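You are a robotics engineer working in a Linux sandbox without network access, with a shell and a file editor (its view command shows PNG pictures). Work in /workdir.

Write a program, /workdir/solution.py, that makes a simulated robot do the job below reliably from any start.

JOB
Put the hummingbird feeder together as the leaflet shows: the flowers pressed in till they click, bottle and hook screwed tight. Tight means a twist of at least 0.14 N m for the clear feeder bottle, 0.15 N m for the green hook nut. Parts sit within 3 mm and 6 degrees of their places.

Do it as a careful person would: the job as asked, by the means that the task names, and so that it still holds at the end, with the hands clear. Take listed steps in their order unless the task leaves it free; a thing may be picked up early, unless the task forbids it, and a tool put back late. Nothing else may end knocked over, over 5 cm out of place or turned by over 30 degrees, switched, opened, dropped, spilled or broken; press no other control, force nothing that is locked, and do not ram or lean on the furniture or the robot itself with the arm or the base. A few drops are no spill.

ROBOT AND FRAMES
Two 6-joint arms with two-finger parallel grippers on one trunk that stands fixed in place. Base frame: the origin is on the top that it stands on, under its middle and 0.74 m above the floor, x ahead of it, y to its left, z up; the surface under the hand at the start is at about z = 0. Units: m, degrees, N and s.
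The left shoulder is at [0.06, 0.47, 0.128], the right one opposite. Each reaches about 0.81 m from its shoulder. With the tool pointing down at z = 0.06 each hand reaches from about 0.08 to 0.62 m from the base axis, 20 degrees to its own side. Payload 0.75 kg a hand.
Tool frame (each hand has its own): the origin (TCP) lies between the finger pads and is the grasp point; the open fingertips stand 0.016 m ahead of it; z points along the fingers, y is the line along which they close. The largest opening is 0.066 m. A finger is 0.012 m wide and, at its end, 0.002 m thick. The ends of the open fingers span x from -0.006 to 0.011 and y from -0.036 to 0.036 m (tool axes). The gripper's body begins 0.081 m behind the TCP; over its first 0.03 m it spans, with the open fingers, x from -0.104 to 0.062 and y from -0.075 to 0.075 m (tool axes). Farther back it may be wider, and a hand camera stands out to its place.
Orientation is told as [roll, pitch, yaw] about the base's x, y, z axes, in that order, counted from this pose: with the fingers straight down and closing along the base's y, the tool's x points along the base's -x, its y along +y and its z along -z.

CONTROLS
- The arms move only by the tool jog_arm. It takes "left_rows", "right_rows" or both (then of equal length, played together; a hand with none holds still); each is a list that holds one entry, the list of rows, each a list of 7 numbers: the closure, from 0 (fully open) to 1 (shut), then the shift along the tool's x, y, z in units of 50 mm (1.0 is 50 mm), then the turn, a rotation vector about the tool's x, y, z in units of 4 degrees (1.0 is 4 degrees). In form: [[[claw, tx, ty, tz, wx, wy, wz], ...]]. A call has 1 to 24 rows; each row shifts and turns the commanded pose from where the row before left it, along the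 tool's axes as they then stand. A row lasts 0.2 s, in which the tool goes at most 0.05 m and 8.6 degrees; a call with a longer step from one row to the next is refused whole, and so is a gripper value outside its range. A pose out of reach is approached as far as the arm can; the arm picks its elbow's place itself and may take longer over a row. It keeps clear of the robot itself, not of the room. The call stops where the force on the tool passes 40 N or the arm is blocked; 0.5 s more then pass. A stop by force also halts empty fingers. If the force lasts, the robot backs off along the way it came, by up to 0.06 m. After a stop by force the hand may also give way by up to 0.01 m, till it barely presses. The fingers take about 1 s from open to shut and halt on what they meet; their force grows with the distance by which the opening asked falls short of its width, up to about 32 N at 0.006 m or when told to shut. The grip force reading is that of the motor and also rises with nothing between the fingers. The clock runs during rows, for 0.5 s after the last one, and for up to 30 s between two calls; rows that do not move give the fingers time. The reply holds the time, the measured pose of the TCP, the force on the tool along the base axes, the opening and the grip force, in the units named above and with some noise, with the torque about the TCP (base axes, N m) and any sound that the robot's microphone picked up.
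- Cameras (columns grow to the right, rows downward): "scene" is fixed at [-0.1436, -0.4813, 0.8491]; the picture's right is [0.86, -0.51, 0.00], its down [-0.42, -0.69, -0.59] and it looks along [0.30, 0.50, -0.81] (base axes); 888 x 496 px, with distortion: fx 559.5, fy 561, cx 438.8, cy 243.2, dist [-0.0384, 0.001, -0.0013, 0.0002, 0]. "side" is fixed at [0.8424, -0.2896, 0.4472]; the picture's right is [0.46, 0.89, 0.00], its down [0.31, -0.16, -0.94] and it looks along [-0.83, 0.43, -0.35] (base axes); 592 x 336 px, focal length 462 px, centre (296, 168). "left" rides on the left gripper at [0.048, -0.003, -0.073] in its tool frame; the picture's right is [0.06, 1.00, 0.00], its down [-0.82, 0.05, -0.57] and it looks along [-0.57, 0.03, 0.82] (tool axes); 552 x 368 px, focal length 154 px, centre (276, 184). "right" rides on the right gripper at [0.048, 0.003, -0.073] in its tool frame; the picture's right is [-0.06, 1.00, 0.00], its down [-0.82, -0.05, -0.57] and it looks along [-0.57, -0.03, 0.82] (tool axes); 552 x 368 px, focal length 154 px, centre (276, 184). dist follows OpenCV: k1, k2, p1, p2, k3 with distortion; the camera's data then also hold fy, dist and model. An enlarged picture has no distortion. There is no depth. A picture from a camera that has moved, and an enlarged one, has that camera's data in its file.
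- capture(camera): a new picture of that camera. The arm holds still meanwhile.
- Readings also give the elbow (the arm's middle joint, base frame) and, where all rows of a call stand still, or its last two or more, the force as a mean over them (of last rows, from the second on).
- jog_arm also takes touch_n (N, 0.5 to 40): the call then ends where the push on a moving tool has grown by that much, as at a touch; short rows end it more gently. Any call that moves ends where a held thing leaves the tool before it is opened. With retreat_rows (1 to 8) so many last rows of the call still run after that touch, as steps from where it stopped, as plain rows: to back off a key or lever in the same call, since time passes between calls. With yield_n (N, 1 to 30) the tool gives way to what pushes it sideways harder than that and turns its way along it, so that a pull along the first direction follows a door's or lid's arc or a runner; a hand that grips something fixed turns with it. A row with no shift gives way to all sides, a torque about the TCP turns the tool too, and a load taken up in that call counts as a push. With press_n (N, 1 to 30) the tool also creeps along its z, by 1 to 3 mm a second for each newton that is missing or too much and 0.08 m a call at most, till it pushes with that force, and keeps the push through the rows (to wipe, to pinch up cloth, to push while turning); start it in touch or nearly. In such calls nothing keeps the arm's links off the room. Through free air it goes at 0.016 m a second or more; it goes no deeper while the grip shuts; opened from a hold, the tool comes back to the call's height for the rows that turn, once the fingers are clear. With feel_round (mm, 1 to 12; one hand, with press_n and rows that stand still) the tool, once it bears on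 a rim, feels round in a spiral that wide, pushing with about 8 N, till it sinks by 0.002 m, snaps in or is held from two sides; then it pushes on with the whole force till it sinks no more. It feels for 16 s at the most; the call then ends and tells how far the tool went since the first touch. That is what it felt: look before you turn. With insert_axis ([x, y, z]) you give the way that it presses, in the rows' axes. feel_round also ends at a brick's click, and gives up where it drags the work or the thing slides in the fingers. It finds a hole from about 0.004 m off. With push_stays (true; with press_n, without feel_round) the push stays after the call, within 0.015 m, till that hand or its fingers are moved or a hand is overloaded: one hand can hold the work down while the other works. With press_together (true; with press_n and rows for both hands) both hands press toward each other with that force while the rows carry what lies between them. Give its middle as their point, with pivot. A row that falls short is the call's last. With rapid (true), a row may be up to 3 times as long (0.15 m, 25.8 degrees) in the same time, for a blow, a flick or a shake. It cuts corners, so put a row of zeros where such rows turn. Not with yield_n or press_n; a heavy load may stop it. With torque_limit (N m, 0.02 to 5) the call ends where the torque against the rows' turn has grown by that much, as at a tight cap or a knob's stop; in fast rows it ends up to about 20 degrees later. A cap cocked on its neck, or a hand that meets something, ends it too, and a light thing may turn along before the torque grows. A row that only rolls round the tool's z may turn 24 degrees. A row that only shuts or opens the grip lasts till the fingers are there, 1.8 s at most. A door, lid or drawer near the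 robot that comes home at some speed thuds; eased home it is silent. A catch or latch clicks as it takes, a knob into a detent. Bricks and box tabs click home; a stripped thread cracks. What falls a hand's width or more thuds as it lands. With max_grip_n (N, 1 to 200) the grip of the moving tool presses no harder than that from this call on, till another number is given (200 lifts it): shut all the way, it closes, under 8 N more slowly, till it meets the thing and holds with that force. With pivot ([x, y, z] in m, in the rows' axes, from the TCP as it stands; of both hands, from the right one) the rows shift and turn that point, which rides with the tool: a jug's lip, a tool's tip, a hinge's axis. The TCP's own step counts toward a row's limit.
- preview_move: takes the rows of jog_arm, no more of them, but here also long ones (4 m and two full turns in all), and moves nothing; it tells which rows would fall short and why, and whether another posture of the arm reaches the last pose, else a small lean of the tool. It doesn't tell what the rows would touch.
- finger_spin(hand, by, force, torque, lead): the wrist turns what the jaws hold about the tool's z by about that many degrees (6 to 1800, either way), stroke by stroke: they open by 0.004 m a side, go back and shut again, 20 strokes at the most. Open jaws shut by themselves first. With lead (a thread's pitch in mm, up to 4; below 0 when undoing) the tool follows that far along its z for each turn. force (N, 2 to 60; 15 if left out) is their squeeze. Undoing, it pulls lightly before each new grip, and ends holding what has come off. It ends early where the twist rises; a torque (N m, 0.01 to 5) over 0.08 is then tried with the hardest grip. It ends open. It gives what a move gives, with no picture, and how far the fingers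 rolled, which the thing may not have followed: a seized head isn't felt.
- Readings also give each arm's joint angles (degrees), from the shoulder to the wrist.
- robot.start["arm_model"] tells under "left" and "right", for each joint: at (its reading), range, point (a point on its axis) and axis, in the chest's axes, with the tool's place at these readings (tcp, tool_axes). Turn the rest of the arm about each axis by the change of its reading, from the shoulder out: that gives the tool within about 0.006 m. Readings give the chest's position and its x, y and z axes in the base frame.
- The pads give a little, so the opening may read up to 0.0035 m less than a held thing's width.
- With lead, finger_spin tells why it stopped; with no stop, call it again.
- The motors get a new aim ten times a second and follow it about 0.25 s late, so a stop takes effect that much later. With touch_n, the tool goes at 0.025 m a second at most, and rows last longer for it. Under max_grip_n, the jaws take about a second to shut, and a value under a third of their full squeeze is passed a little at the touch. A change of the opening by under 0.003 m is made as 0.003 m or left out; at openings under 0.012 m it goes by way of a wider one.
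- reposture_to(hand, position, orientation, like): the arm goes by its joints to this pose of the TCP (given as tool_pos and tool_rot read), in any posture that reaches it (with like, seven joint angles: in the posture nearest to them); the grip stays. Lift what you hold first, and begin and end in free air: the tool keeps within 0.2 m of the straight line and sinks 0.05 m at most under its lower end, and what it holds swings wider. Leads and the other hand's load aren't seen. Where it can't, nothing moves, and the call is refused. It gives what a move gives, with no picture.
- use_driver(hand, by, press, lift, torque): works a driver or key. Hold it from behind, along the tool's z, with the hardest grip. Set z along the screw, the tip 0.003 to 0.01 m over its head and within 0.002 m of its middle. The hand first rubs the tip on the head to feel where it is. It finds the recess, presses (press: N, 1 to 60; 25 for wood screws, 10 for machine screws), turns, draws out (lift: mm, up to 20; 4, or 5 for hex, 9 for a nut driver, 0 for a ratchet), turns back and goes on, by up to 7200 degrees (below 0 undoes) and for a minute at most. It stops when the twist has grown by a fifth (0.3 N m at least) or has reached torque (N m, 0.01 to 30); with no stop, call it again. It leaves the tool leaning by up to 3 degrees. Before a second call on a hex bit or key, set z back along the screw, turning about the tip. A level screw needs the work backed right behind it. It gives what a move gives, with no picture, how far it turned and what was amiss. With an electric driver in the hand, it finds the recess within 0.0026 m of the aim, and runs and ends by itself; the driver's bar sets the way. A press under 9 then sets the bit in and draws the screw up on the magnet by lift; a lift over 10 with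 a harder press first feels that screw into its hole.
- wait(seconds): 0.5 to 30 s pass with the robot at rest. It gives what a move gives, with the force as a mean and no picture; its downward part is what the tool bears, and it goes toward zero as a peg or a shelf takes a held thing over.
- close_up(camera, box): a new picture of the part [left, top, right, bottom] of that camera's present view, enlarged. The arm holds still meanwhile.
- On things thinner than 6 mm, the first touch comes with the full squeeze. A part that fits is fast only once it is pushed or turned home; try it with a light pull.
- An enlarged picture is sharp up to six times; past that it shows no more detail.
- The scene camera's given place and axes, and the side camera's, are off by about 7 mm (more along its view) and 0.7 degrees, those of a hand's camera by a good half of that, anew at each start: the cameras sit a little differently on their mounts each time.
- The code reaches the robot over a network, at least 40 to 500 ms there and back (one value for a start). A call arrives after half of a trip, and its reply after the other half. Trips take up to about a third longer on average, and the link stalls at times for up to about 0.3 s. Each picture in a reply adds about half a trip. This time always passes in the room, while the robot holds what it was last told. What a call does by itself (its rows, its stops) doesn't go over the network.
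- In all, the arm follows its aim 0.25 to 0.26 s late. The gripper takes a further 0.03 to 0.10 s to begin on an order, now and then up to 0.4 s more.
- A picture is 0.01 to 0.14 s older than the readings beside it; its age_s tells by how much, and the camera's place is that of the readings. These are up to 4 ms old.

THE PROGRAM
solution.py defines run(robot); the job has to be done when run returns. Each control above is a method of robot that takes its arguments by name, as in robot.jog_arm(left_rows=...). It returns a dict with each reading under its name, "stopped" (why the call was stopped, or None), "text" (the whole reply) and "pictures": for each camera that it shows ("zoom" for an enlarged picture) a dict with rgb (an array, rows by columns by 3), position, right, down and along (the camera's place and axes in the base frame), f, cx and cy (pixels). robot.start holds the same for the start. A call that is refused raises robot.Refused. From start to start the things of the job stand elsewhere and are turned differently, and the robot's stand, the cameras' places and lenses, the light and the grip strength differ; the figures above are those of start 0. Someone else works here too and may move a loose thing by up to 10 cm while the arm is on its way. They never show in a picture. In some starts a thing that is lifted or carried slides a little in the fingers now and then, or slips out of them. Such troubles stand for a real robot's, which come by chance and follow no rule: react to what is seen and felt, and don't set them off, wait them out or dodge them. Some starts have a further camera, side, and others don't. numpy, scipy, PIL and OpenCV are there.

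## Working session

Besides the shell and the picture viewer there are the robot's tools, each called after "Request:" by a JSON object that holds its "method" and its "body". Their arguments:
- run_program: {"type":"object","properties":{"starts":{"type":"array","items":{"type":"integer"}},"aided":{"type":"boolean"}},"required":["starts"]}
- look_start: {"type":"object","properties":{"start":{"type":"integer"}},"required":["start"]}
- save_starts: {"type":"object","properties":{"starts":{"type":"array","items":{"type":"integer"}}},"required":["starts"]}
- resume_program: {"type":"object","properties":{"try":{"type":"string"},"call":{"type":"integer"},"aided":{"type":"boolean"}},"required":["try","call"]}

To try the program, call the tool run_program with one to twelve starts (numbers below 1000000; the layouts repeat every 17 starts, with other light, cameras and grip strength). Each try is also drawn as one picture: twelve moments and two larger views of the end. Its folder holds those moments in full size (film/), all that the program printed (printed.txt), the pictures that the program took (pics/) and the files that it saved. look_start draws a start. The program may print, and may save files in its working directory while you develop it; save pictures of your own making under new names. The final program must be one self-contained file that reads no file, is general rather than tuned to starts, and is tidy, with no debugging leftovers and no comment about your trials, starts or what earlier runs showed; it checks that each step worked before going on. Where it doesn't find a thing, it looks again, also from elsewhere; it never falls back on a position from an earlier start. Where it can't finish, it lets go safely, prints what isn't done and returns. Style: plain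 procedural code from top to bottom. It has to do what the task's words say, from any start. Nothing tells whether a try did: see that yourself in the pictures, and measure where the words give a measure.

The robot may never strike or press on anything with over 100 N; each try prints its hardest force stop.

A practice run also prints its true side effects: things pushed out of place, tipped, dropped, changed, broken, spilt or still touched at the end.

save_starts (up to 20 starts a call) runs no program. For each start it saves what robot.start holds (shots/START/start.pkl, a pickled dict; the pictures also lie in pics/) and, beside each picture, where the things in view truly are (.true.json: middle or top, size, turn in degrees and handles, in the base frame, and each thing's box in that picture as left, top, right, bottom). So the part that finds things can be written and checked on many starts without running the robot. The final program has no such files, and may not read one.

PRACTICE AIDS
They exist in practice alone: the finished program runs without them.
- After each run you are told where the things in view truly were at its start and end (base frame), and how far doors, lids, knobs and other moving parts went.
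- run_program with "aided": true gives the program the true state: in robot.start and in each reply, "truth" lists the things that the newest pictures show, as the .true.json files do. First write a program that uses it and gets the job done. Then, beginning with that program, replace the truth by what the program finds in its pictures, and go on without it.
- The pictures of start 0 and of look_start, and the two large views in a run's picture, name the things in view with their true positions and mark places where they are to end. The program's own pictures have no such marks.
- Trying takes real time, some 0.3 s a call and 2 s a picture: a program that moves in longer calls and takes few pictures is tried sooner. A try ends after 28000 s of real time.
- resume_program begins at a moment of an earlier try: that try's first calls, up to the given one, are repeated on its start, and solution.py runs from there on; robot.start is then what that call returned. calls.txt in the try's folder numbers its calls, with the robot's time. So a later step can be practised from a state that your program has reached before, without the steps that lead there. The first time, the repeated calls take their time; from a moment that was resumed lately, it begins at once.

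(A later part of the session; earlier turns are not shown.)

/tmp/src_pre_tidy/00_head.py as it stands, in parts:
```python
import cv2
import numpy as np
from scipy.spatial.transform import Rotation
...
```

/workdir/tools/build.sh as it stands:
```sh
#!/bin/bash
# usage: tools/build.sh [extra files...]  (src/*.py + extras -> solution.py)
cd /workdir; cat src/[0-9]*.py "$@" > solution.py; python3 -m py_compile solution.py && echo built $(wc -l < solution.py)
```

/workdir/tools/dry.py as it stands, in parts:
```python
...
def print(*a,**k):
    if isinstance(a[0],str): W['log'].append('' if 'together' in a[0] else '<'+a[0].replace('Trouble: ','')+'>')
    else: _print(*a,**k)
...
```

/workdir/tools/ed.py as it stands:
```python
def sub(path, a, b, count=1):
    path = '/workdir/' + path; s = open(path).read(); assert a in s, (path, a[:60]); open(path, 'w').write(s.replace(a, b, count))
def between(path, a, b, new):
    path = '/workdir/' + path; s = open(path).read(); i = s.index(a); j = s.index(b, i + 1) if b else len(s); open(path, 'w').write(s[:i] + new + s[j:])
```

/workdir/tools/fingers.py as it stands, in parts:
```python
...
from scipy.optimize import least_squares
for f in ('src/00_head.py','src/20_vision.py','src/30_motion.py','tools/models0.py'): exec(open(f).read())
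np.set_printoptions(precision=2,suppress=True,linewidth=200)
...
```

Request:
{"method": "run_program", "body": {"starts": [27,33,25,34,35,36,37,39,40,41], "aided": true}}

```text
start 27: the program ran to its end; ended at 776 s after 540 calls; force stops 0; side effects: none; picture: runs/030_start27/film.png
truly, at the start (base frame, m): red feeder dish middle [0.154, 0.029, 0.02], turned -83.0 degrees; green perch ring middle [0.035, 0.25, 0.006], turned -74.0 degrees; red feeder roof middle [0.222, 0.225, 0.017], turned -91.0 degrees; yellow feeder flower middle [0.054, -0.115, 0.019], turned -94.0 degrees; yellow feeder flower middle [0.05, -0.175, 0.019], turned -94.0 degrees; yellow feeder flower middle [0.114, -0.12, 0.019], turned -94.0 degrees; yellow feeder flower middle [0.11, -0.179, 0.019], turned -94.0 degrees; clear feeder bottle middle [0.075, -0.246, 0.086], turned -94.0 degrees; green hook nut middle [0.182, -0.076, 0.026], turned -88.0 degrees; leaflet middle [0.451, 0.199, 0.133], turned -79.0 degrees; drying board middle [0.08, -0.182, 0.009], turned -94.0 degrees
truly, at the end (base frame, m): red feeder dish middle [0.152, 0.029, 0.02], turned -90.0 degrees; green perch ring middle [0.153, 0.029, 0.012], turned -90.0 degrees; red feeder roof middle [0.152, 0.028, 0.159], turned -110.0 degrees; yellow feeder flower middle [0.18, 0.055, 0.036], turned -114.0 degrees; yellow feeder flower middle [0.124, 0.056, 0.036], turned -162.0 degrees; yellow feeder flower middle [0.179, 0.0, 0.036], turned -101.0 degrees; yellow feeder flower middle [0.124, 0.0, 0.036], turned -103.0 degrees; clear feeder bottle middle [0.152, 0.029, 0.108], turned -119.0 degrees; green hook nut middle [0.152, 0.028, 0.202], turned 70.0 degrees; leaflet middle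 [0.451, 0.199, 0.133], turned -79.0 degrees; drying board middle [0.08, -0.18, 0.009], turned -94.0 degrees
The feeder is put together.
calls 540 views 132 clock 775.7

start 33: the program ran to its end; ended at 870 s after 588 calls; force stops 0; side effects: none; picture: runs/030_start33/film.png
truly, at the start (base frame, m): red feeder dish middle [0.175, 0.052, 0.02], turned -72.0 degrees; green perch ring middle [0.041, 0.277, 0.006], turned -65.0 degrees; red feeder roof middle [0.239, 0.239, 0.017], turned -103.0 degrees; yellow feeder flower middle [0.021, -0.122, 0.019], turned -87.0 degrees; yellow feeder flower middle [0.024, -0.182, 0.019], turned -87.0 degrees; yellow feeder flower middle [0.081, -0.119, 0.019], turned -87.0 degrees; yellow feeder flower middle [0.084, -0.179, 0.019], turned -87.0 degrees; clear feeder bottle middle [0.057, -0.25, 0.086], turned -87.0 degrees; green hook nut middle [0.201, -0.174, 0.026], turned -122.0 degrees; leaflet middle [0.435, 0.145, 0.133], turned -92.0 degrees; drying board middle [0.054, -0.185, 0.009], turned -87.0 degrees
truly, at the end (base frame, m): red feeder dish middle [0.168, 0.007, 0.02], turned -77.0 degrees; green perch ring middle [0.169, 0.007, 0.012], turned -82.0 degrees; red feeder roof middle [0.169, 0.007, 0.159], turned -138.0 degrees; yellow feeder flower middle [0.135, 0.027, 0.036], turned -106.0 degrees; yellow feeder flower middle [0.19, 0.04, 0.036], turned 18.0 degrees; yellow feeder flower middle [0.148, -0.027, 0.036], turned -75.0 degrees; yellow feeder flower middle [0.201, -0.015, 0.036], turned -104.0 degrees; clear feeder bottle middle [0.168, 0.007, 0.108], turned -85.0 degrees; green hook nut middle [0.168, 0.007, 0.202], turned 50.0 degrees; leaflet middle [0.435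, 0.145, 0.133], turned -92.0 degrees; drying board middle [0.055, -0.182, 0.009], turned -87.0 degrees
The feeder is put together.
calls 588 views 143 clock 870.1

start 25: the program ran to its end; ended at 708 s after 489 calls; force stops 0; side effects: none; picture: runs/030_start25/film.png
truly, at the start (base frame, m): red feeder dish middle [0.152, 0.039, 0.02], turned -108.0 degrees; green perch ring middle [0.05, 0.264, 0.006], turned -74.0 degrees; red feeder roof middle [0.235, 0.242, 0.017], turned -95.0 degrees; yellow feeder flower middle [0.007, -0.142, 0.019], turned -64.0 degrees; yellow feeder flower middle [0.033, -0.196, 0.019], turned -64.0 degrees; yellow feeder flower middle [0.061, -0.116, 0.019], turned -64.0 degrees; yellow feeder flower middle [0.087, -0.17, 0.019], turned -64.0 degrees; clear feeder bottle middle [0.09, -0.245, 0.086], turned -64.0 degrees; green hook nut middle [0.27, -0.08, 0.026], turned -110.0 degrees; leaflet middle [0.433, 0.296, 0.133], turned -91.0 degrees; drying board middle [0.062, -0.187, 0.009], turned -64.0 degrees
truly, at the end (base frame, m): red feeder dish middle [0.135, 0.022, 0.02], turned -110.0 degrees; green perch ring middle [0.134, 0.022, 0.012], turned -20.0 degrees; red feeder roof middle [0.134, 0.022, 0.159], turned -113.0 degrees; yellow feeder flower middle [0.119, 0.057, 0.036], turned -60.0 degrees; yellow feeder flower middle [0.169, 0.038, 0.036], turned -139.0 degrees; yellow feeder flower middle [0.151, -0.014, 0.036], turned -62.0 degrees; yellow feeder flower middle [0.099, 0.005, 0.036], turned -63.0 degrees; clear feeder bottle middle [0.135, 0.022, 0.108], turned -67.0 degrees; green hook nut middle [0.135, 0.022, 0.202], turned -88.0 degrees; leaflet middle [0.433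, 0.296, 0.133], turned -91.0 degrees; drying board middle [0.063, -0.188, 0.009], turned -64.0 degrees
The feeder is put together.
calls 489 views 129 clock 708.4

start 34: the program ran to its end; ended at 795 s after 541 calls; force stops 0; side effects: none; picture: runs/030_start34/film.png
truly, at the start (base frame, m): red feeder dish middle [0.17, 0.014, 0.02], turned -99.0 degrees; green perch ring middle [0.043, 0.22, 0.006], turned -77.0 degrees; red feeder roof middle [0.229, 0.209, 0.017], turned -92.0 degrees; yellow feeder flower middle [0.016, -0.122, 0.019], turned -85.0 degrees; yellow feeder flower middle [0.021, -0.182, 0.019], turned -85.0 degrees; yellow feeder flower middle [0.075, -0.117, 0.019], turned -85.0 degrees; yellow feeder flower middle [0.08, -0.177, 0.019], turned -85.0 degrees; clear feeder bottle middle [0.057, -0.248, 0.086], turned -85.0 degrees; green hook nut middle [0.15, -0.093, 0.026], turned -113.0 degrees; leaflet middle [0.449, 0.256, 0.133], turned -80.0 degrees; drying board middle [0.051, -0.183, 0.009], turned -85.0 degrees
truly, at the end (base frame, m): red feeder dish middle [0.167, 0.018, 0.02], turned -99.0 degrees; green perch ring middle [0.167, 0.018, 0.012], turned -100.0 degrees; red feeder roof middle [0.166, 0.018, 0.159], turned -83.0 degrees; yellow feeder flower middle [0.143, 0.048, 0.036], turned -126.0 degrees; yellow feeder flower middle [0.198, 0.04, 0.036], turned -127.0 degrees; yellow feeder flower middle [0.19, -0.015, 0.036], turned -81.0 degrees; yellow feeder flower middle [0.135, -0.006, 0.036], turned -82.0 degrees; clear feeder bottle middle [0.167, 0.018, 0.108], turned -105.0 degrees; green hook nut middle [0.167, 0.017, 0.202], turned 25.0 degrees; leaflet middle [0.449,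 0.256, 0.133], turned -80.0 degrees; drying board middle [0.051, -0.183, 0.009], turned -85.0 degrees
The feeder is put together.
calls 541 views 129 clock 794.6

start 35: the program ran to its end; ended at 799 s after 507 calls; force stops 0; side effects: none; picture: runs/030_start35/film.png
truly, at the start (base frame, m): red feeder dish middle [0.168, -0.068, 0.02], turned -108.0 degrees; green perch ring middle [0.031, 0.204, 0.006], turned -67.0 degrees; red feeder roof middle [0.225, 0.152, 0.017], turned -92.0 degrees; yellow feeder flower middle [0.076, -0.194, 0.019], turned -93.0 degrees; yellow feeder flower middle [0.072, -0.254, 0.019], turned -93.0 degrees; yellow feeder flower middle [0.135, -0.197, 0.019], turned -93.0 degrees; yellow feeder flower middle [0.132, -0.257, 0.019], turned -93.0 degrees; clear feeder bottle middle [0.098, -0.324, 0.086], turned -93.0 degrees; green hook nut middle [0.271, -0.21, 0.026], turned -69.0 degrees; leaflet middle [0.413, 0.161, 0.133], turned -86.0 degrees; drying board middle [0.102, -0.259, 0.009], turned -93.0 degrees
truly, at the end (base frame, m): red feeder dish middle [0.166, -0.074, 0.02], turned -112.0 degrees; green perch ring middle [0.166, -0.074, 0.012], turned 68.0 degrees; red feeder roof middle [0.166, -0.074, 0.159], turned -85.0 degrees; yellow feeder flower middle [0.201, -0.06, 0.036], turned -121.0 degrees; yellow feeder flower middle [0.15, -0.039, 0.036], turned -95.0 degrees; yellow feeder flower middle [0.181, -0.111, 0.036], turned -109.0 degrees; yellow feeder flower middle [0.129, -0.09, 0.036], turned -124.0 degrees; clear feeder bottle middle [0.166, -0.074, 0.108], turned -80.0 degrees; green hook nut middle [0.166, -0.074, 0.202], turned -148.0 degrees; leaflet middle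 [0.413, 0.161, 0.133], turned -86.0 degrees; drying board middle [0.101, -0.26, 0.009], turned -93.0 degrees
Trouble: the ring is no longer where it stood.
The feeder is put together.
calls 507 views 130 clock 798.7

start 36: the program ran to its end; ended at 853 s after 538 calls; force stops 0; side effects: none; picture: runs/030_start36/film.png
truly, at the start (base frame, m): red feeder dish middle [0.147, 0.049, 0.02], turned -66.0 degrees; green perch ring middle [0.046, 0.259, 0.006], turned -74.0 degrees; red feeder roof middle [0.239, 0.283, 0.017], turned -106.0 degrees; yellow feeder flower middle [0.005, -0.187, 0.019], turned -89.0 degrees; yellow feeder flower middle [0.005, -0.247, 0.019], turned -89.0 degrees; yellow feeder flower middle [0.065, -0.186, 0.019], turned -89.0 degrees; yellow feeder flower middle [0.065, -0.246, 0.019], turned -89.0 degrees; clear feeder bottle middle [0.036, -0.316, 0.086], turned -89.0 degrees; green hook nut middle [0.133, -0.066, 0.026], turned -118.0 degrees; leaflet middle [0.455, 0.188, 0.133], turned -85.0 degrees; drying board middle [0.035, -0.251, 0.009], turned -89.0 degrees
truly, at the end (base frame, m): red feeder dish middle [0.141, 0.013, 0.02], turned -73.0 degrees; green perch ring middle [0.142, 0.014, 0.012], turned -74.0 degrees; red feeder roof middle [0.142, 0.014, 0.159], turned -119.0 degrees; yellow feeder flower middle [0.159, 0.047, 0.036], turned -116.0 degrees; yellow feeder flower middle [0.106, 0.031, 0.036], turned -131.0 degrees; yellow feeder flower middle [0.176, -0.005, 0.036], turned -100.0 degrees; yellow feeder flower middle [0.123, -0.022, 0.036], turned -100.0 degrees; clear feeder bottle middle [0.141, 0.013, 0.108], turned -146.0 degrees; green hook nut middle [0.141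, 0.013, 0.202], turned 48.0 degrees; leaflet middle [0.455, 0.188, 0.133], turned -85.0 degrees; drying board middle [0.036, -0.25, 0.009], turned -90.0 degrees
The feeder is put together.
calls 538 views 133 clock 853.3

start 37: the program ran to its end; ended at 1083 s after 553 calls; force stops 0; side effects: none; picture: runs/030_start37/film.png
truly, at the start (base frame, m): red feeder dish middle [0.161, 0.043, 0.02], turned -57.0 degrees; green perch ring middle [0.073, 0.274, 0.006], turned -90.0 degrees; red feeder roof middle [0.266, 0.251, 0.017], turned -89.0 degrees; yellow feeder flower middle [0.008, -0.168, 0.019], turned -84.0 degrees; yellow feeder flower middle [0.014, -0.228, 0.019], turned -84.0 degrees; yellow feeder flower middle [0.068, -0.162, 0.019], turned -84.0 degrees; yellow feeder flower middle [0.074, -0.222, 0.019], turned -84.0 degrees; clear feeder bottle middle [0.051, -0.293, 0.086], turned -84.0 degrees; green hook nut middle [0.196, -0.111, 0.026], turned -83.0 degrees; drying board middle [0.045, -0.229, 0.009], turned -84.0 degrees; leaflet middle [0.471, 0.346, 0.133], turned -86.0 degrees
truly, at the end (base frame, m): red feeder dish middle [0.154, 0.011, 0.02], turned -69.0 degrees; green perch ring middle [0.155, 0.011, 0.012], turned -68.0 degrees; red feeder roof middle [0.155, 0.01, 0.159], turned -166.0 degrees; yellow feeder flower middle [0.17, 0.045, 0.036], turned -106.0 degrees; yellow feeder flower middle [0.118, 0.026, 0.036], turned -143.0 degrees; yellow feeder flower middle [0.19, -0.006, 0.036], turned -96.0 degrees; yellow feeder flower middle [0.138, -0.026, 0.036], turned -96.0 degrees; clear feeder bottle middle [0.154, 0.011, 0.108], turned -138.0 degrees; green hook nut middle [0.154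, 0.01, 0.202], turned 94.0 degrees; leaflet middle [0.471, 0.346, 0.133], turned -86.0 degrees; drying board middle [0.044, -0.229, 0.009], turned -84.0 degrees
Trouble: the roof is no longer where it stood.
The feeder is put together.
calls 553 views 146 clock 1082.4

start 39: the program ran to its end; ended at 898 s after 641 calls; force stops 0; side effects: none; picture: runs/030_start39/film.png
truly, at the start (base frame, m): red feeder dish middle [0.154, 0.009, 0.02], turned -93.0 degrees; green perch ring middle [0.023, 0.268, 0.006], turned -70.0 degrees; red feeder roof middle [0.224, 0.245, 0.017], turned -94.0 degrees; yellow feeder flower middle [0.074, -0.207, 0.019], turned -87.0 degrees; yellow feeder flower middle [0.077, -0.267, 0.019], turned -87.0 degrees; yellow feeder flower middle [0.134, -0.204, 0.019], turned -87.0 degrees; yellow feeder flower middle [0.137, -0.264, 0.019], turned -87.0 degrees; clear feeder bottle middle [0.111, -0.334, 0.086], turned -87.0 degrees; green hook nut middle [0.287, -0.027, 0.026], turned -115.0 degrees; leaflet middle [0.44, 0.179, 0.133], turned -95.0 degrees; drying board middle [0.107, -0.27, 0.009], turned -87.0 degrees
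truly, at the end (base frame, m): red feeder dish middle [0.148, 0.004, 0.02], turned -132.0 degrees; green perch ring middle [0.149, 0.005, 0.012], turned -41.0 degrees; red feeder roof middle [0.149, 0.004, 0.159], turned -158.0 degrees; yellow feeder flower middle [0.15, -0.035, 0.036], turned -143.0 degrees; yellow feeder flower middle [0.187, 0.005, 0.036], turned -130.0 degrees; yellow feeder flower middle [0.109, 0.001, 0.036], turned -114.0 degrees; yellow feeder flower middle [0.145, 0.043, 0.036], turned -160.0 degrees; clear feeder bottle middle [0.148, 0.004, 0.108], turned -136.0 degrees; green hook nut middle [0.148, 0.004, 0.202], turned -139.0 degrees; leaflet middle [0.44, 0.179, 0.133], turned -95.0 degrees; drying board middle [0.105, -0.267, 0.009], turned -87.0 degrees
The feeder is put together.
calls 641 views 160 clock 898.0

start 40: the program ran to its end; ended at 839 s after 575 calls; force stops 0; side effects: none; picture: runs/030_start40/film.png
truly, at the start (base frame, m): red feeder dish middle [0.148, 0.104, 0.02], turned 94.0 degrees; green perch ring middle [0.206, -0.135, 0.006], turned 110.0 degrees; red feeder roof middle [0.024, -0.123, 0.017], turned 90.0 degrees; yellow feeder flower middle [0.195, 0.227, 0.019], turned 64.0 degrees; yellow feeder flower middle [0.221, 0.281, 0.019], turned 64.0 degrees; yellow feeder flower middle [0.141, 0.254, 0.019], turned 64.0 degrees; yellow feeder flower middle [0.168, 0.308, 0.019], turned 64.0 degrees; clear feeder bottle middle [0.225, 0.356, 0.086], turned 64.0 degrees; green hook nut middle [0.066, 0.219, 0.026], turned 77.0 degrees; drying board middle [0.196, 0.298, 0.009], turned 64.0 degrees
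truly, at the end (base frame, m): red feeder dish middle [0.146, 0.103, 0.02], turned 82.0 degrees; green perch ring middle [0.146, 0.102, 0.012], turned -98.0 degrees; red feeder roof middle [0.146, 0.102, 0.159], turned 72.0 degrees; yellow feeder flower middle [0.178, 0.126, 0.036], turned 40.0 degrees; yellow feeder flower middle [0.17, 0.072, 0.036], turned 19.0 degrees; yellow feeder flower middle [0.123, 0.134, 0.036], turned 34.0 degrees; yellow feeder flower middle [0.115, 0.08, 0.036], turned 35.0 degrees; clear feeder bottle middle [0.146, 0.103, 0.108], turned 22.0 degrees; green hook nut middle [0.146, 0.102, 0.202], turned 106.0 degrees; drying board middle [0.196, 0.298, 0.009], turned 64.0 degrees
The feeder is put together.
calls 575 views 140 clock 839.3

start 41: the program ran to its end; ended at 750 s after 514 calls; force stops 0; side effects: none; picture: runs/030_start41/film.png
truly, at the start (base frame, m): red feeder dish middle [0.145, 0.016, 0.02], turned -103.0 degrees; green perch ring middle [0.039, 0.25, 0.006], turned -67.0 degrees; red feeder roof middle [0.225, 0.282, 0.017], turned -91.0 degrees; yellow feeder flower middle [0.016, -0.136, 0.019], turned -83.0 degrees; yellow feeder flower middle [0.023, -0.196, 0.019], turned -83.0 degrees; yellow feeder flower middle [0.075, -0.129, 0.019], turned -83.0 degrees; yellow feeder flower middle [0.083, -0.188, 0.019], turned -83.0 degrees; clear feeder bottle middle [0.061, -0.261, 0.086], turned -83.0 degrees; green hook nut middle [0.207, -0.096, 0.026], turned -121.0 degrees; leaflet middle [0.429, 0.174, 0.133], turned -98.0 degrees; drying board middle [0.053, -0.196, 0.009], turned -83.0 degrees
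truly, at the end (base frame, m): red feeder dish middle [0.141, 0.004, 0.02], turned -110.0 degrees; green perch ring middle [0.141, 0.004, 0.012], turned -109.0 degrees; red feeder roof middle [0.142, 0.004, 0.159], turned -105.0 degrees; yellow feeder flower middle [0.124, 0.038, 0.036], turned -137.0 degrees; yellow feeder flower middle [0.176, 0.02, 0.036], turned -109.0 degrees; yellow feeder flower middle [0.106, -0.014, 0.036], turned -92.0 degrees; yellow feeder flower middle [0.158, -0.032, 0.036], turned -106.0 degrees; clear feeder bottle middle [0.141, 0.004, 0.108], turned -102.0 degrees; green hook nut middle [0.141, 0.004, 0.202], turned 50.0 degrees; leaflet middle [0.429, 0.174, 0.133], turned -98.0 degrees; drying board middle [0.054, -0.198, 0.009], turned -83.0 degrees
Trouble: the ring is no longer where it stood.
The feeder is put together.
calls 514 views 127 clock 749.5
```

```bash
cd /workdir && for d in runs/030_*; do echo "$d: $(grep -c 'SLIDE' $d/log.txt) slides, $(grep -c GATED $d/log.txt) gated, $(grep -c TOUCHED $d/log.txt) touched, $(grep -c SHORT $d/log.txt) short, $(grep -c press_flower $d/log.txt) press; $(grep mount $d/log.txt | cut -d' ' -f4,5 | tr '\n' ' ')"; done; grep 'TRUTH.*\(ring\|dish\)' runs/030_start33/log.txt | cut -c1-140; cat tools/ev.sh
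```

```text
runs/030_start25: 2 slides, 0 gated, 2 touched, 0 short, 0 press; right True left True  CALL  CALL 
runs/030_start27: 2 slides, 0 gated, 2 touched, 0 short, 0 press; right True left True  CALL  CALL 
runs/030_start33: 4 slides, 0 gated, 2 touched, 0 short, 0 press; right True left True  CALL  CALL 
runs/030_start34: 0 slides, 0 gated, 2 touched, 0 short, 0 press; right True left True  CALL  CALL 
runs/030_start35: 1 slides, 0 gated, 1 touched, 0 short, 0 press; left True right True  CALL  CALL 
runs/030_start36: 1 slides, 0 gated, 4 touched, 0 short, 0 press; right True left True  CALL  CALL 
runs/030_start37: 0 slides, 0 gated, 2 touched, 0 short, 0 press; right True left True  CALL  CALL 
runs/030_start39: 2 slides, 0 gated, 5 touched, 0 short, 0 press; right True left True  CALL  CALL 
runs/030_start40: 0 slides, 0 gated, 2 touched, 0 short, 0 press; left True right True  CALL  CALL 
runs/030_start41: 1 slides, 0 gated, 4 touched, 0 short, 0 press; right True left True  CALL  CALL 
[1 1s]    TRUTH red feeder dish [175.  52.  20.] yaw -72.0 tilt 0
[1 1s]    TRUTH green perch ring [ 41. 277.   6.] yaw -65.0 tilt 0
[39 59s]    TRUTH red feeder dish [175.  55.  41.] yaw -72.0 tilt 0
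[41 61s]    TRUTH red feeder dish [167.  17.  31.] yaw -74.0 tilt 0
[43 63s]    TRUTH red feeder dish [167.  19.  23.] yaw -74.0 tilt 0
[65 94s]    TRUTH green perch ring [ 41. 278.  29.] yaw -65.0 tilt 0
[67 98s]    TRUTH green perch ring [166.  15.  62.] yaw -74.0 tilt 1
[69 100s]    TRUTH green perch ring [167.  18.  47.] yaw -74.0 tilt 0
[71 101s]    TRUTH green perch ring [167.  19.  35.] yaw -74.0 tilt 0
[79 109s]    TRUTH green perch ring [168.  15.  27.] yaw -77.0 tilt 3
[82 112s]    TRUTH green perch ring [169.  20.  16.] yaw -79.0 tilt 2
[145 198s]    TRUTH red feeder dish [169.  13.  20.] yaw -76.0 tilt 0
[145 198s]    TRUTH green perch ring [169.  14.  12.] yaw -81.0 tilt 0
[473 654s]    TRUTH green perch ring [170.   8.  12.] yaw -78.0 tilt 0
[475 659s]    TRUTH red feeder dish [170.   7.  20.] yaw -74.0 tilt 0
#!/bin/bash
# usage: ev.sh rundir [from line] -> events incl. drops
grep -nE 'DROPPED|GATED|SHORT|!! TROUBLE in (put_[a-z]+|recover|survey)|TRUTH.*tilt ([2-9][0-9]?|1[0-9]+)$|TOUCHED|== (put|stand|measure_f|move|press)|INSPECT' /workdir/runs/$1/log.txt | sed -e 's/array//' -e 's/  */ /g' -e 's/== //' -e 's/yellow feeder //' -e 's/!! TROUBLE in//' -e 's/ [0-9]*s\]/]/' | tail -n +${2:-1} | cut -c1-${W:-100} | tr '\n' ';'; echo
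```

```bash
cd /workdir; awk -F'[][ ]' '$2>=66 && $2<=92' runs/030_start33/log.txt | cut -c1-170 | sed 's/  */ /g'
```

```text
[66 94s] v23 fit ring 0.84 moved [-0.9 -0.9 0.4] [ 0.2 0.2 -0.2] at [ 43.3 278.1 22.5] tilt 0.3
[66 94s] == carry_over left
[67 98s] TRUTH green perch ring [166. 15. 62.] yaw -74.0 tilt 1
[68 98s] v24 fit ring 0.88 moved [ 0.2 0.5 -0.7] [ 0.2 -0. -0. ] at [165.4 15.9 53.8] tilt 0.9
[68 98s] v24 fit dish 0.85 moved [ 2.3 2.6 -1.5] [-0.9 -0.3 -0. ] at [166.1 17.5 -1. ] tilt 0.2
[68 98s] OFF [-0.8 -1.5 48.7] rel tilt 0.8 offsets [ 0. 0.1 -0.2 1.7 -0.6 0.5]
[69 100s] TRUTH green perch ring [167. 18. 47.] yaw -74.0 tilt 0
[69 100s] trim True 0 [ 0.4 -0.3 1.4] -> [ 0.4 -0.3 1.4]
[70 100s] v25 fit ring 0.85 moved [ 0.1 -0. -0. ] [-0.1 0.1 -0. ] at [167.4 17.7 40.1] tilt 0.3
[70 100s] v25 fit dish 0.88 moved [ 0.2 -0.2 0.3] [-0.2 -0. 0.1] at [166.7 16.8 0.3] tilt 0.2
[70 100s] OFF [ 0.7 0.9 33.9] rel tilt 0.5 offsets [ 0. 0.1 -0.1 1.7 -0.5 0.5]
[71 101s] TRUTH green perch ring [167. 19. 35.] yaw -74.0 tilt 0
[74 105s] trim True 3 [ 1.1 -1.7 1.5] -> [-0.7 -0.2 -0.6]
[75 105s] v26 fit ring 0.90 moved [-0.3 -0.4 0.5] [-0.4 0.3 0.1] at [168.2 17.3 31.4] tilt 1.4
[75 105s] v26 fit dish 0.91 moved [-0.3 -0.1 0. ] [0.1 0.1 0.1] at [166.4 17.3 0.1] tilt 0.1
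[75 105s] OFF [ 1.8 0. 25.3] rel tilt 1.4 offsets [ 0. 0.1 -0.1 1.7 -0.5 0.4]
[77 108s] trim True 2 [-1.8 -0. -1.3] -> [0.4 0.3 0.4]
[78 108s] v27 fit ring 0.91 moved [-0. -0. -0.1] [-0.1 -0. 0. ] at [167.3 17.5 29.1] tilt 0.1
[78 108s] v27 fit dish 0.90 moved [-0.1 -0. 0.1] [-0. 0. 0.1] at [166.4 17.3 0.2] tilt 0.1
[78 108s] OFF [ 0.8 0.2 23. ] rel tilt 0.2 offsets [ 0. 0.2 -0.1 1.7 -0.5 0.4]
[79 109s] TRUTH green perch ring [168. 15. 27.] yaw -77.0 tilt 3
[80 111s] trim True 1 [ 0.4 2.5 -2.4] -> [ 0.3 0.5 -0.4]
[81 111s] v28 fit ring 0.47 moved [ 0.6 -0.7 0.5] [2.1 0.3 1.1] at [167.7 16.6 17.5] tilt 2.1
[81 111s] v28 fit ring 0.70 moved [-0.1 -0.3 0.2] [ 0.5 -0.1 0.8] at [168.1 16.5 19.1] tilt 3.7
[81 111s] SLIDE ring True [ 1.3 0.2 -2.2] [ 2.8 -2.5 -0.8] w 5.2 check_both
[81 111s] v28 fit dish 0.95 moved [ 0.4 -0.3 -0.3] [ 0.1 -0. 0. ] at [166.9 17. -0.2] tilt 0.1
[81 111s] OFF [ 1.2 -0.5 13.3] rel tilt 3.6 offsets [ 0. 0.1 -0.1 1.7 -0.5 0.5]
[82 112s] TRUTH green perch ring [169. 20. 16.] yaw -79.0 tilt 2
[84 115s] trim True 2 [ 0.1 -1.9 2.5] -> [-0.4 0.3 0.6]
[85 115s] v29 fit ring 0.55 moved [ 0.2 -0.1 -0.1] [-0.5 0. -0.1] at [168.5 17.1 8.9] tilt 0.8
[85 115s] v29 fit ring 0.69 moved [-0.5 -0.2 -0.3] [ 0.8 1.2 -0.4] at [168.8 17.1 11.7] tilt 1.6
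[85 115s] SLIDE ring True [ 0.5 -0.1 -2.7] [1.6 0.5 0.5] w 4.8 check_both
[85 115s] v29 fit dish 0.95 moved [1.5 1. 0.1] [-0.1 0.2 0.1] at [168.4 17.9 -0. ] tilt 0.2
[85 115s] OFF [ 0.4 -0.7 5.7] rel tilt 1.8 offsets [ 0. 0.1 -0.1 1.7 -0.5 0.3]
[86 118s] sink:sink went -1.2 -1.4 -1.1 tilt 0.2 F -0 -1 1 Mz -0.01 | play 0.04 1.07 0.02 -0.10 0.21 0.03 | tau -0.18 0.55 0.58 -0.06 0.19 0.01 w 4.8
[87 119s] sink:sink went -0.3 1.4 -2.9 tilt 0.5 F -0 3 2 Mz -0.02 | play 0.02 1.05 -0.06 -0.09 0.02 0.09 | tau 0.19 0.85 -0.29 0.10 -0.55 0.02 w 4.8
[88 120s] sink:sink went -0.0 -0.1 -0.0 tilt 0.0 F -1 3 3 Mz 0.04 | play 0.01 1.13 -0.02 -0.08 -0.01 -0.01 | tau -0.03 1.37 -0.08 -0.01 -0.65 -0.04 w 4.8
[89 121s] sink:sink went -0.1 -0.1 -0.1 tilt 0.0 F 0 1 4 Mz 0.01 | play 0.00 1.26 0.01 -0.08 -0.01 -0.03 | tau 0.16 2.00 0.81 0.11 -0.31 -0.00 w 4.8
[90 123s] sink:ease went -0.0 0.8 -0.1 tilt 0.2 F -0 1 -1 Mz 0.00 | play -0.01 0.00 -0.02 0.05 -0.20 -0.03 | tau -0.02 -0.43 -0.43 -0.02 -0.07 -0.00 w 4.8
[90 123s] == let_go left
```

```bash
cd /workdir && python3 - <<'EOF'
import glob,re
for d in sorted(glob.glob('runs/030_*')):
    L=open(d+'/log.txt').read().split('\n'); out=[]; cur=None
    for l in L:
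        if '== tighten' in l: cur=[]; out.append(cur)
        elif '== ' in l: cur=None
        elif cur is not None and 'ROLL' in l:
            mz=float(re.search(r'Mz (\S+)',l)[1]); p=float(l.split('play')[1].split('|')[0].split()[5]); cur.append((mz,abs(p)))
    print(d[-7:], ' || '.join(f"n{len(c)} Mz "+' '.join(f'{m:.2f}' for m,p in c[-3:])+' play '+' '.join(f'{p:.1f}' for m,p in c[-3:]) for c in out))
EOF
```

```text
start25 n8 Mz 0.21 0.24 0.27 play 1.9 2.1 2.2 || n3 Mz 0.12 0.26 0.26 play 1.2 1.6 1.9
start27 n8 Mz 0.22 0.24 0.29 play 1.7 1.9 1.8 || n7 Mz 0.24 0.23 0.24 play 1.7 1.9 2.0
start33 n6 Mz 0.13 0.22 0.22 play 2.1 2.6 2.2 || n7 Mz 0.25 0.21 0.26 play 1.7 2.1 2.1
start34 n8 Mz 0.23 0.23 0.25 play 2.2 1.9 1.8 || n9 Mz 0.23 0.26 0.31 play 1.6 1.7 2.2
start35 n5 Mz 0.21 0.21 0.24 play 2.0 2.1 2.2 || n7 Mz 0.19 0.24 0.26 play 1.7 1.8 2.0
start36 n4 Mz 0.19 0.22 0.27 play 1.8 2.1 1.9 || n10 Mz 0.21 0.26 0.27 play 1.5 1.5 1.6
start37 n9 Mz 0.23 0.26 0.29 play 1.5 1.8 2.0 || n6 Mz 0.22 0.24 0.26 play 1.9 1.9 2.1
start39 n6 Mz 0.19 0.19 0.21 play 2.5 2.7 2.7 || n5 Mz 0.17 0.26 0.24 play 2.0 1.9 2.0
start40 n5 Mz 0.21 0.22 0.22 play 2.1 2.2 2.3 || n7 Mz 0.19 0.23 0.24 play 1.5 2.1 2.1
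start41 n7 Mz 0.22 0.22 0.26 play 2.0 2.5 2.5 || n8 Mz 0.21 0.23 0.24 play 1.9 1.9 2.0
```

```bash
cd /workdir && python3 - <<'EOF'
exec(open('tools/ed.py').read())
sub('src/00_head.py','import cv2\n','''"""Put the hummingbird feeder together: perch ring, four flowers, bottle, roof and hook nut, in the leaflet's order.

The fixed cameras tell roughly where the parts stand. The hands' cameras then fit a model of each part to its edges,
and a held part is lined up with the feeder in one and the same picture, so that the arms' errors drop out.
Each step is checked by sight, sound or torque. After a failure the hand gets clear, looks again and tries anew.

Poses are 4 x 4 matrices in the base frame, in metres. An "arm" is a dict of what is known of one arm and its load,
the "cell" a dict of what is known of the table: "at" has the parts that stand on it, "fitted" those on the feeder,
and "loose" the pose (in the dish's frame) of a part that is on the feeder but not yet seen to be home.
"""
import cv2
''')
EOF
tools/build.sh && cp -r src /tmp/src_030 && cp solution.py /tmp/solution_v1.py && grep -n 'open(\|pickle\|truth\|print(' solution.py | cut -c1-140
```

```text
built 1992
1230:                print(f"Looking for the {name}: {trouble}.")
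1894:            print(f"The {arm['hand']} camera does not show its fingertips clearly.")
1971:        print(f"Trouble: {trouble}.")
1986:    print("Not fitted: " + ", ".join(left) + "." if left else "The feeder is put together.")
```

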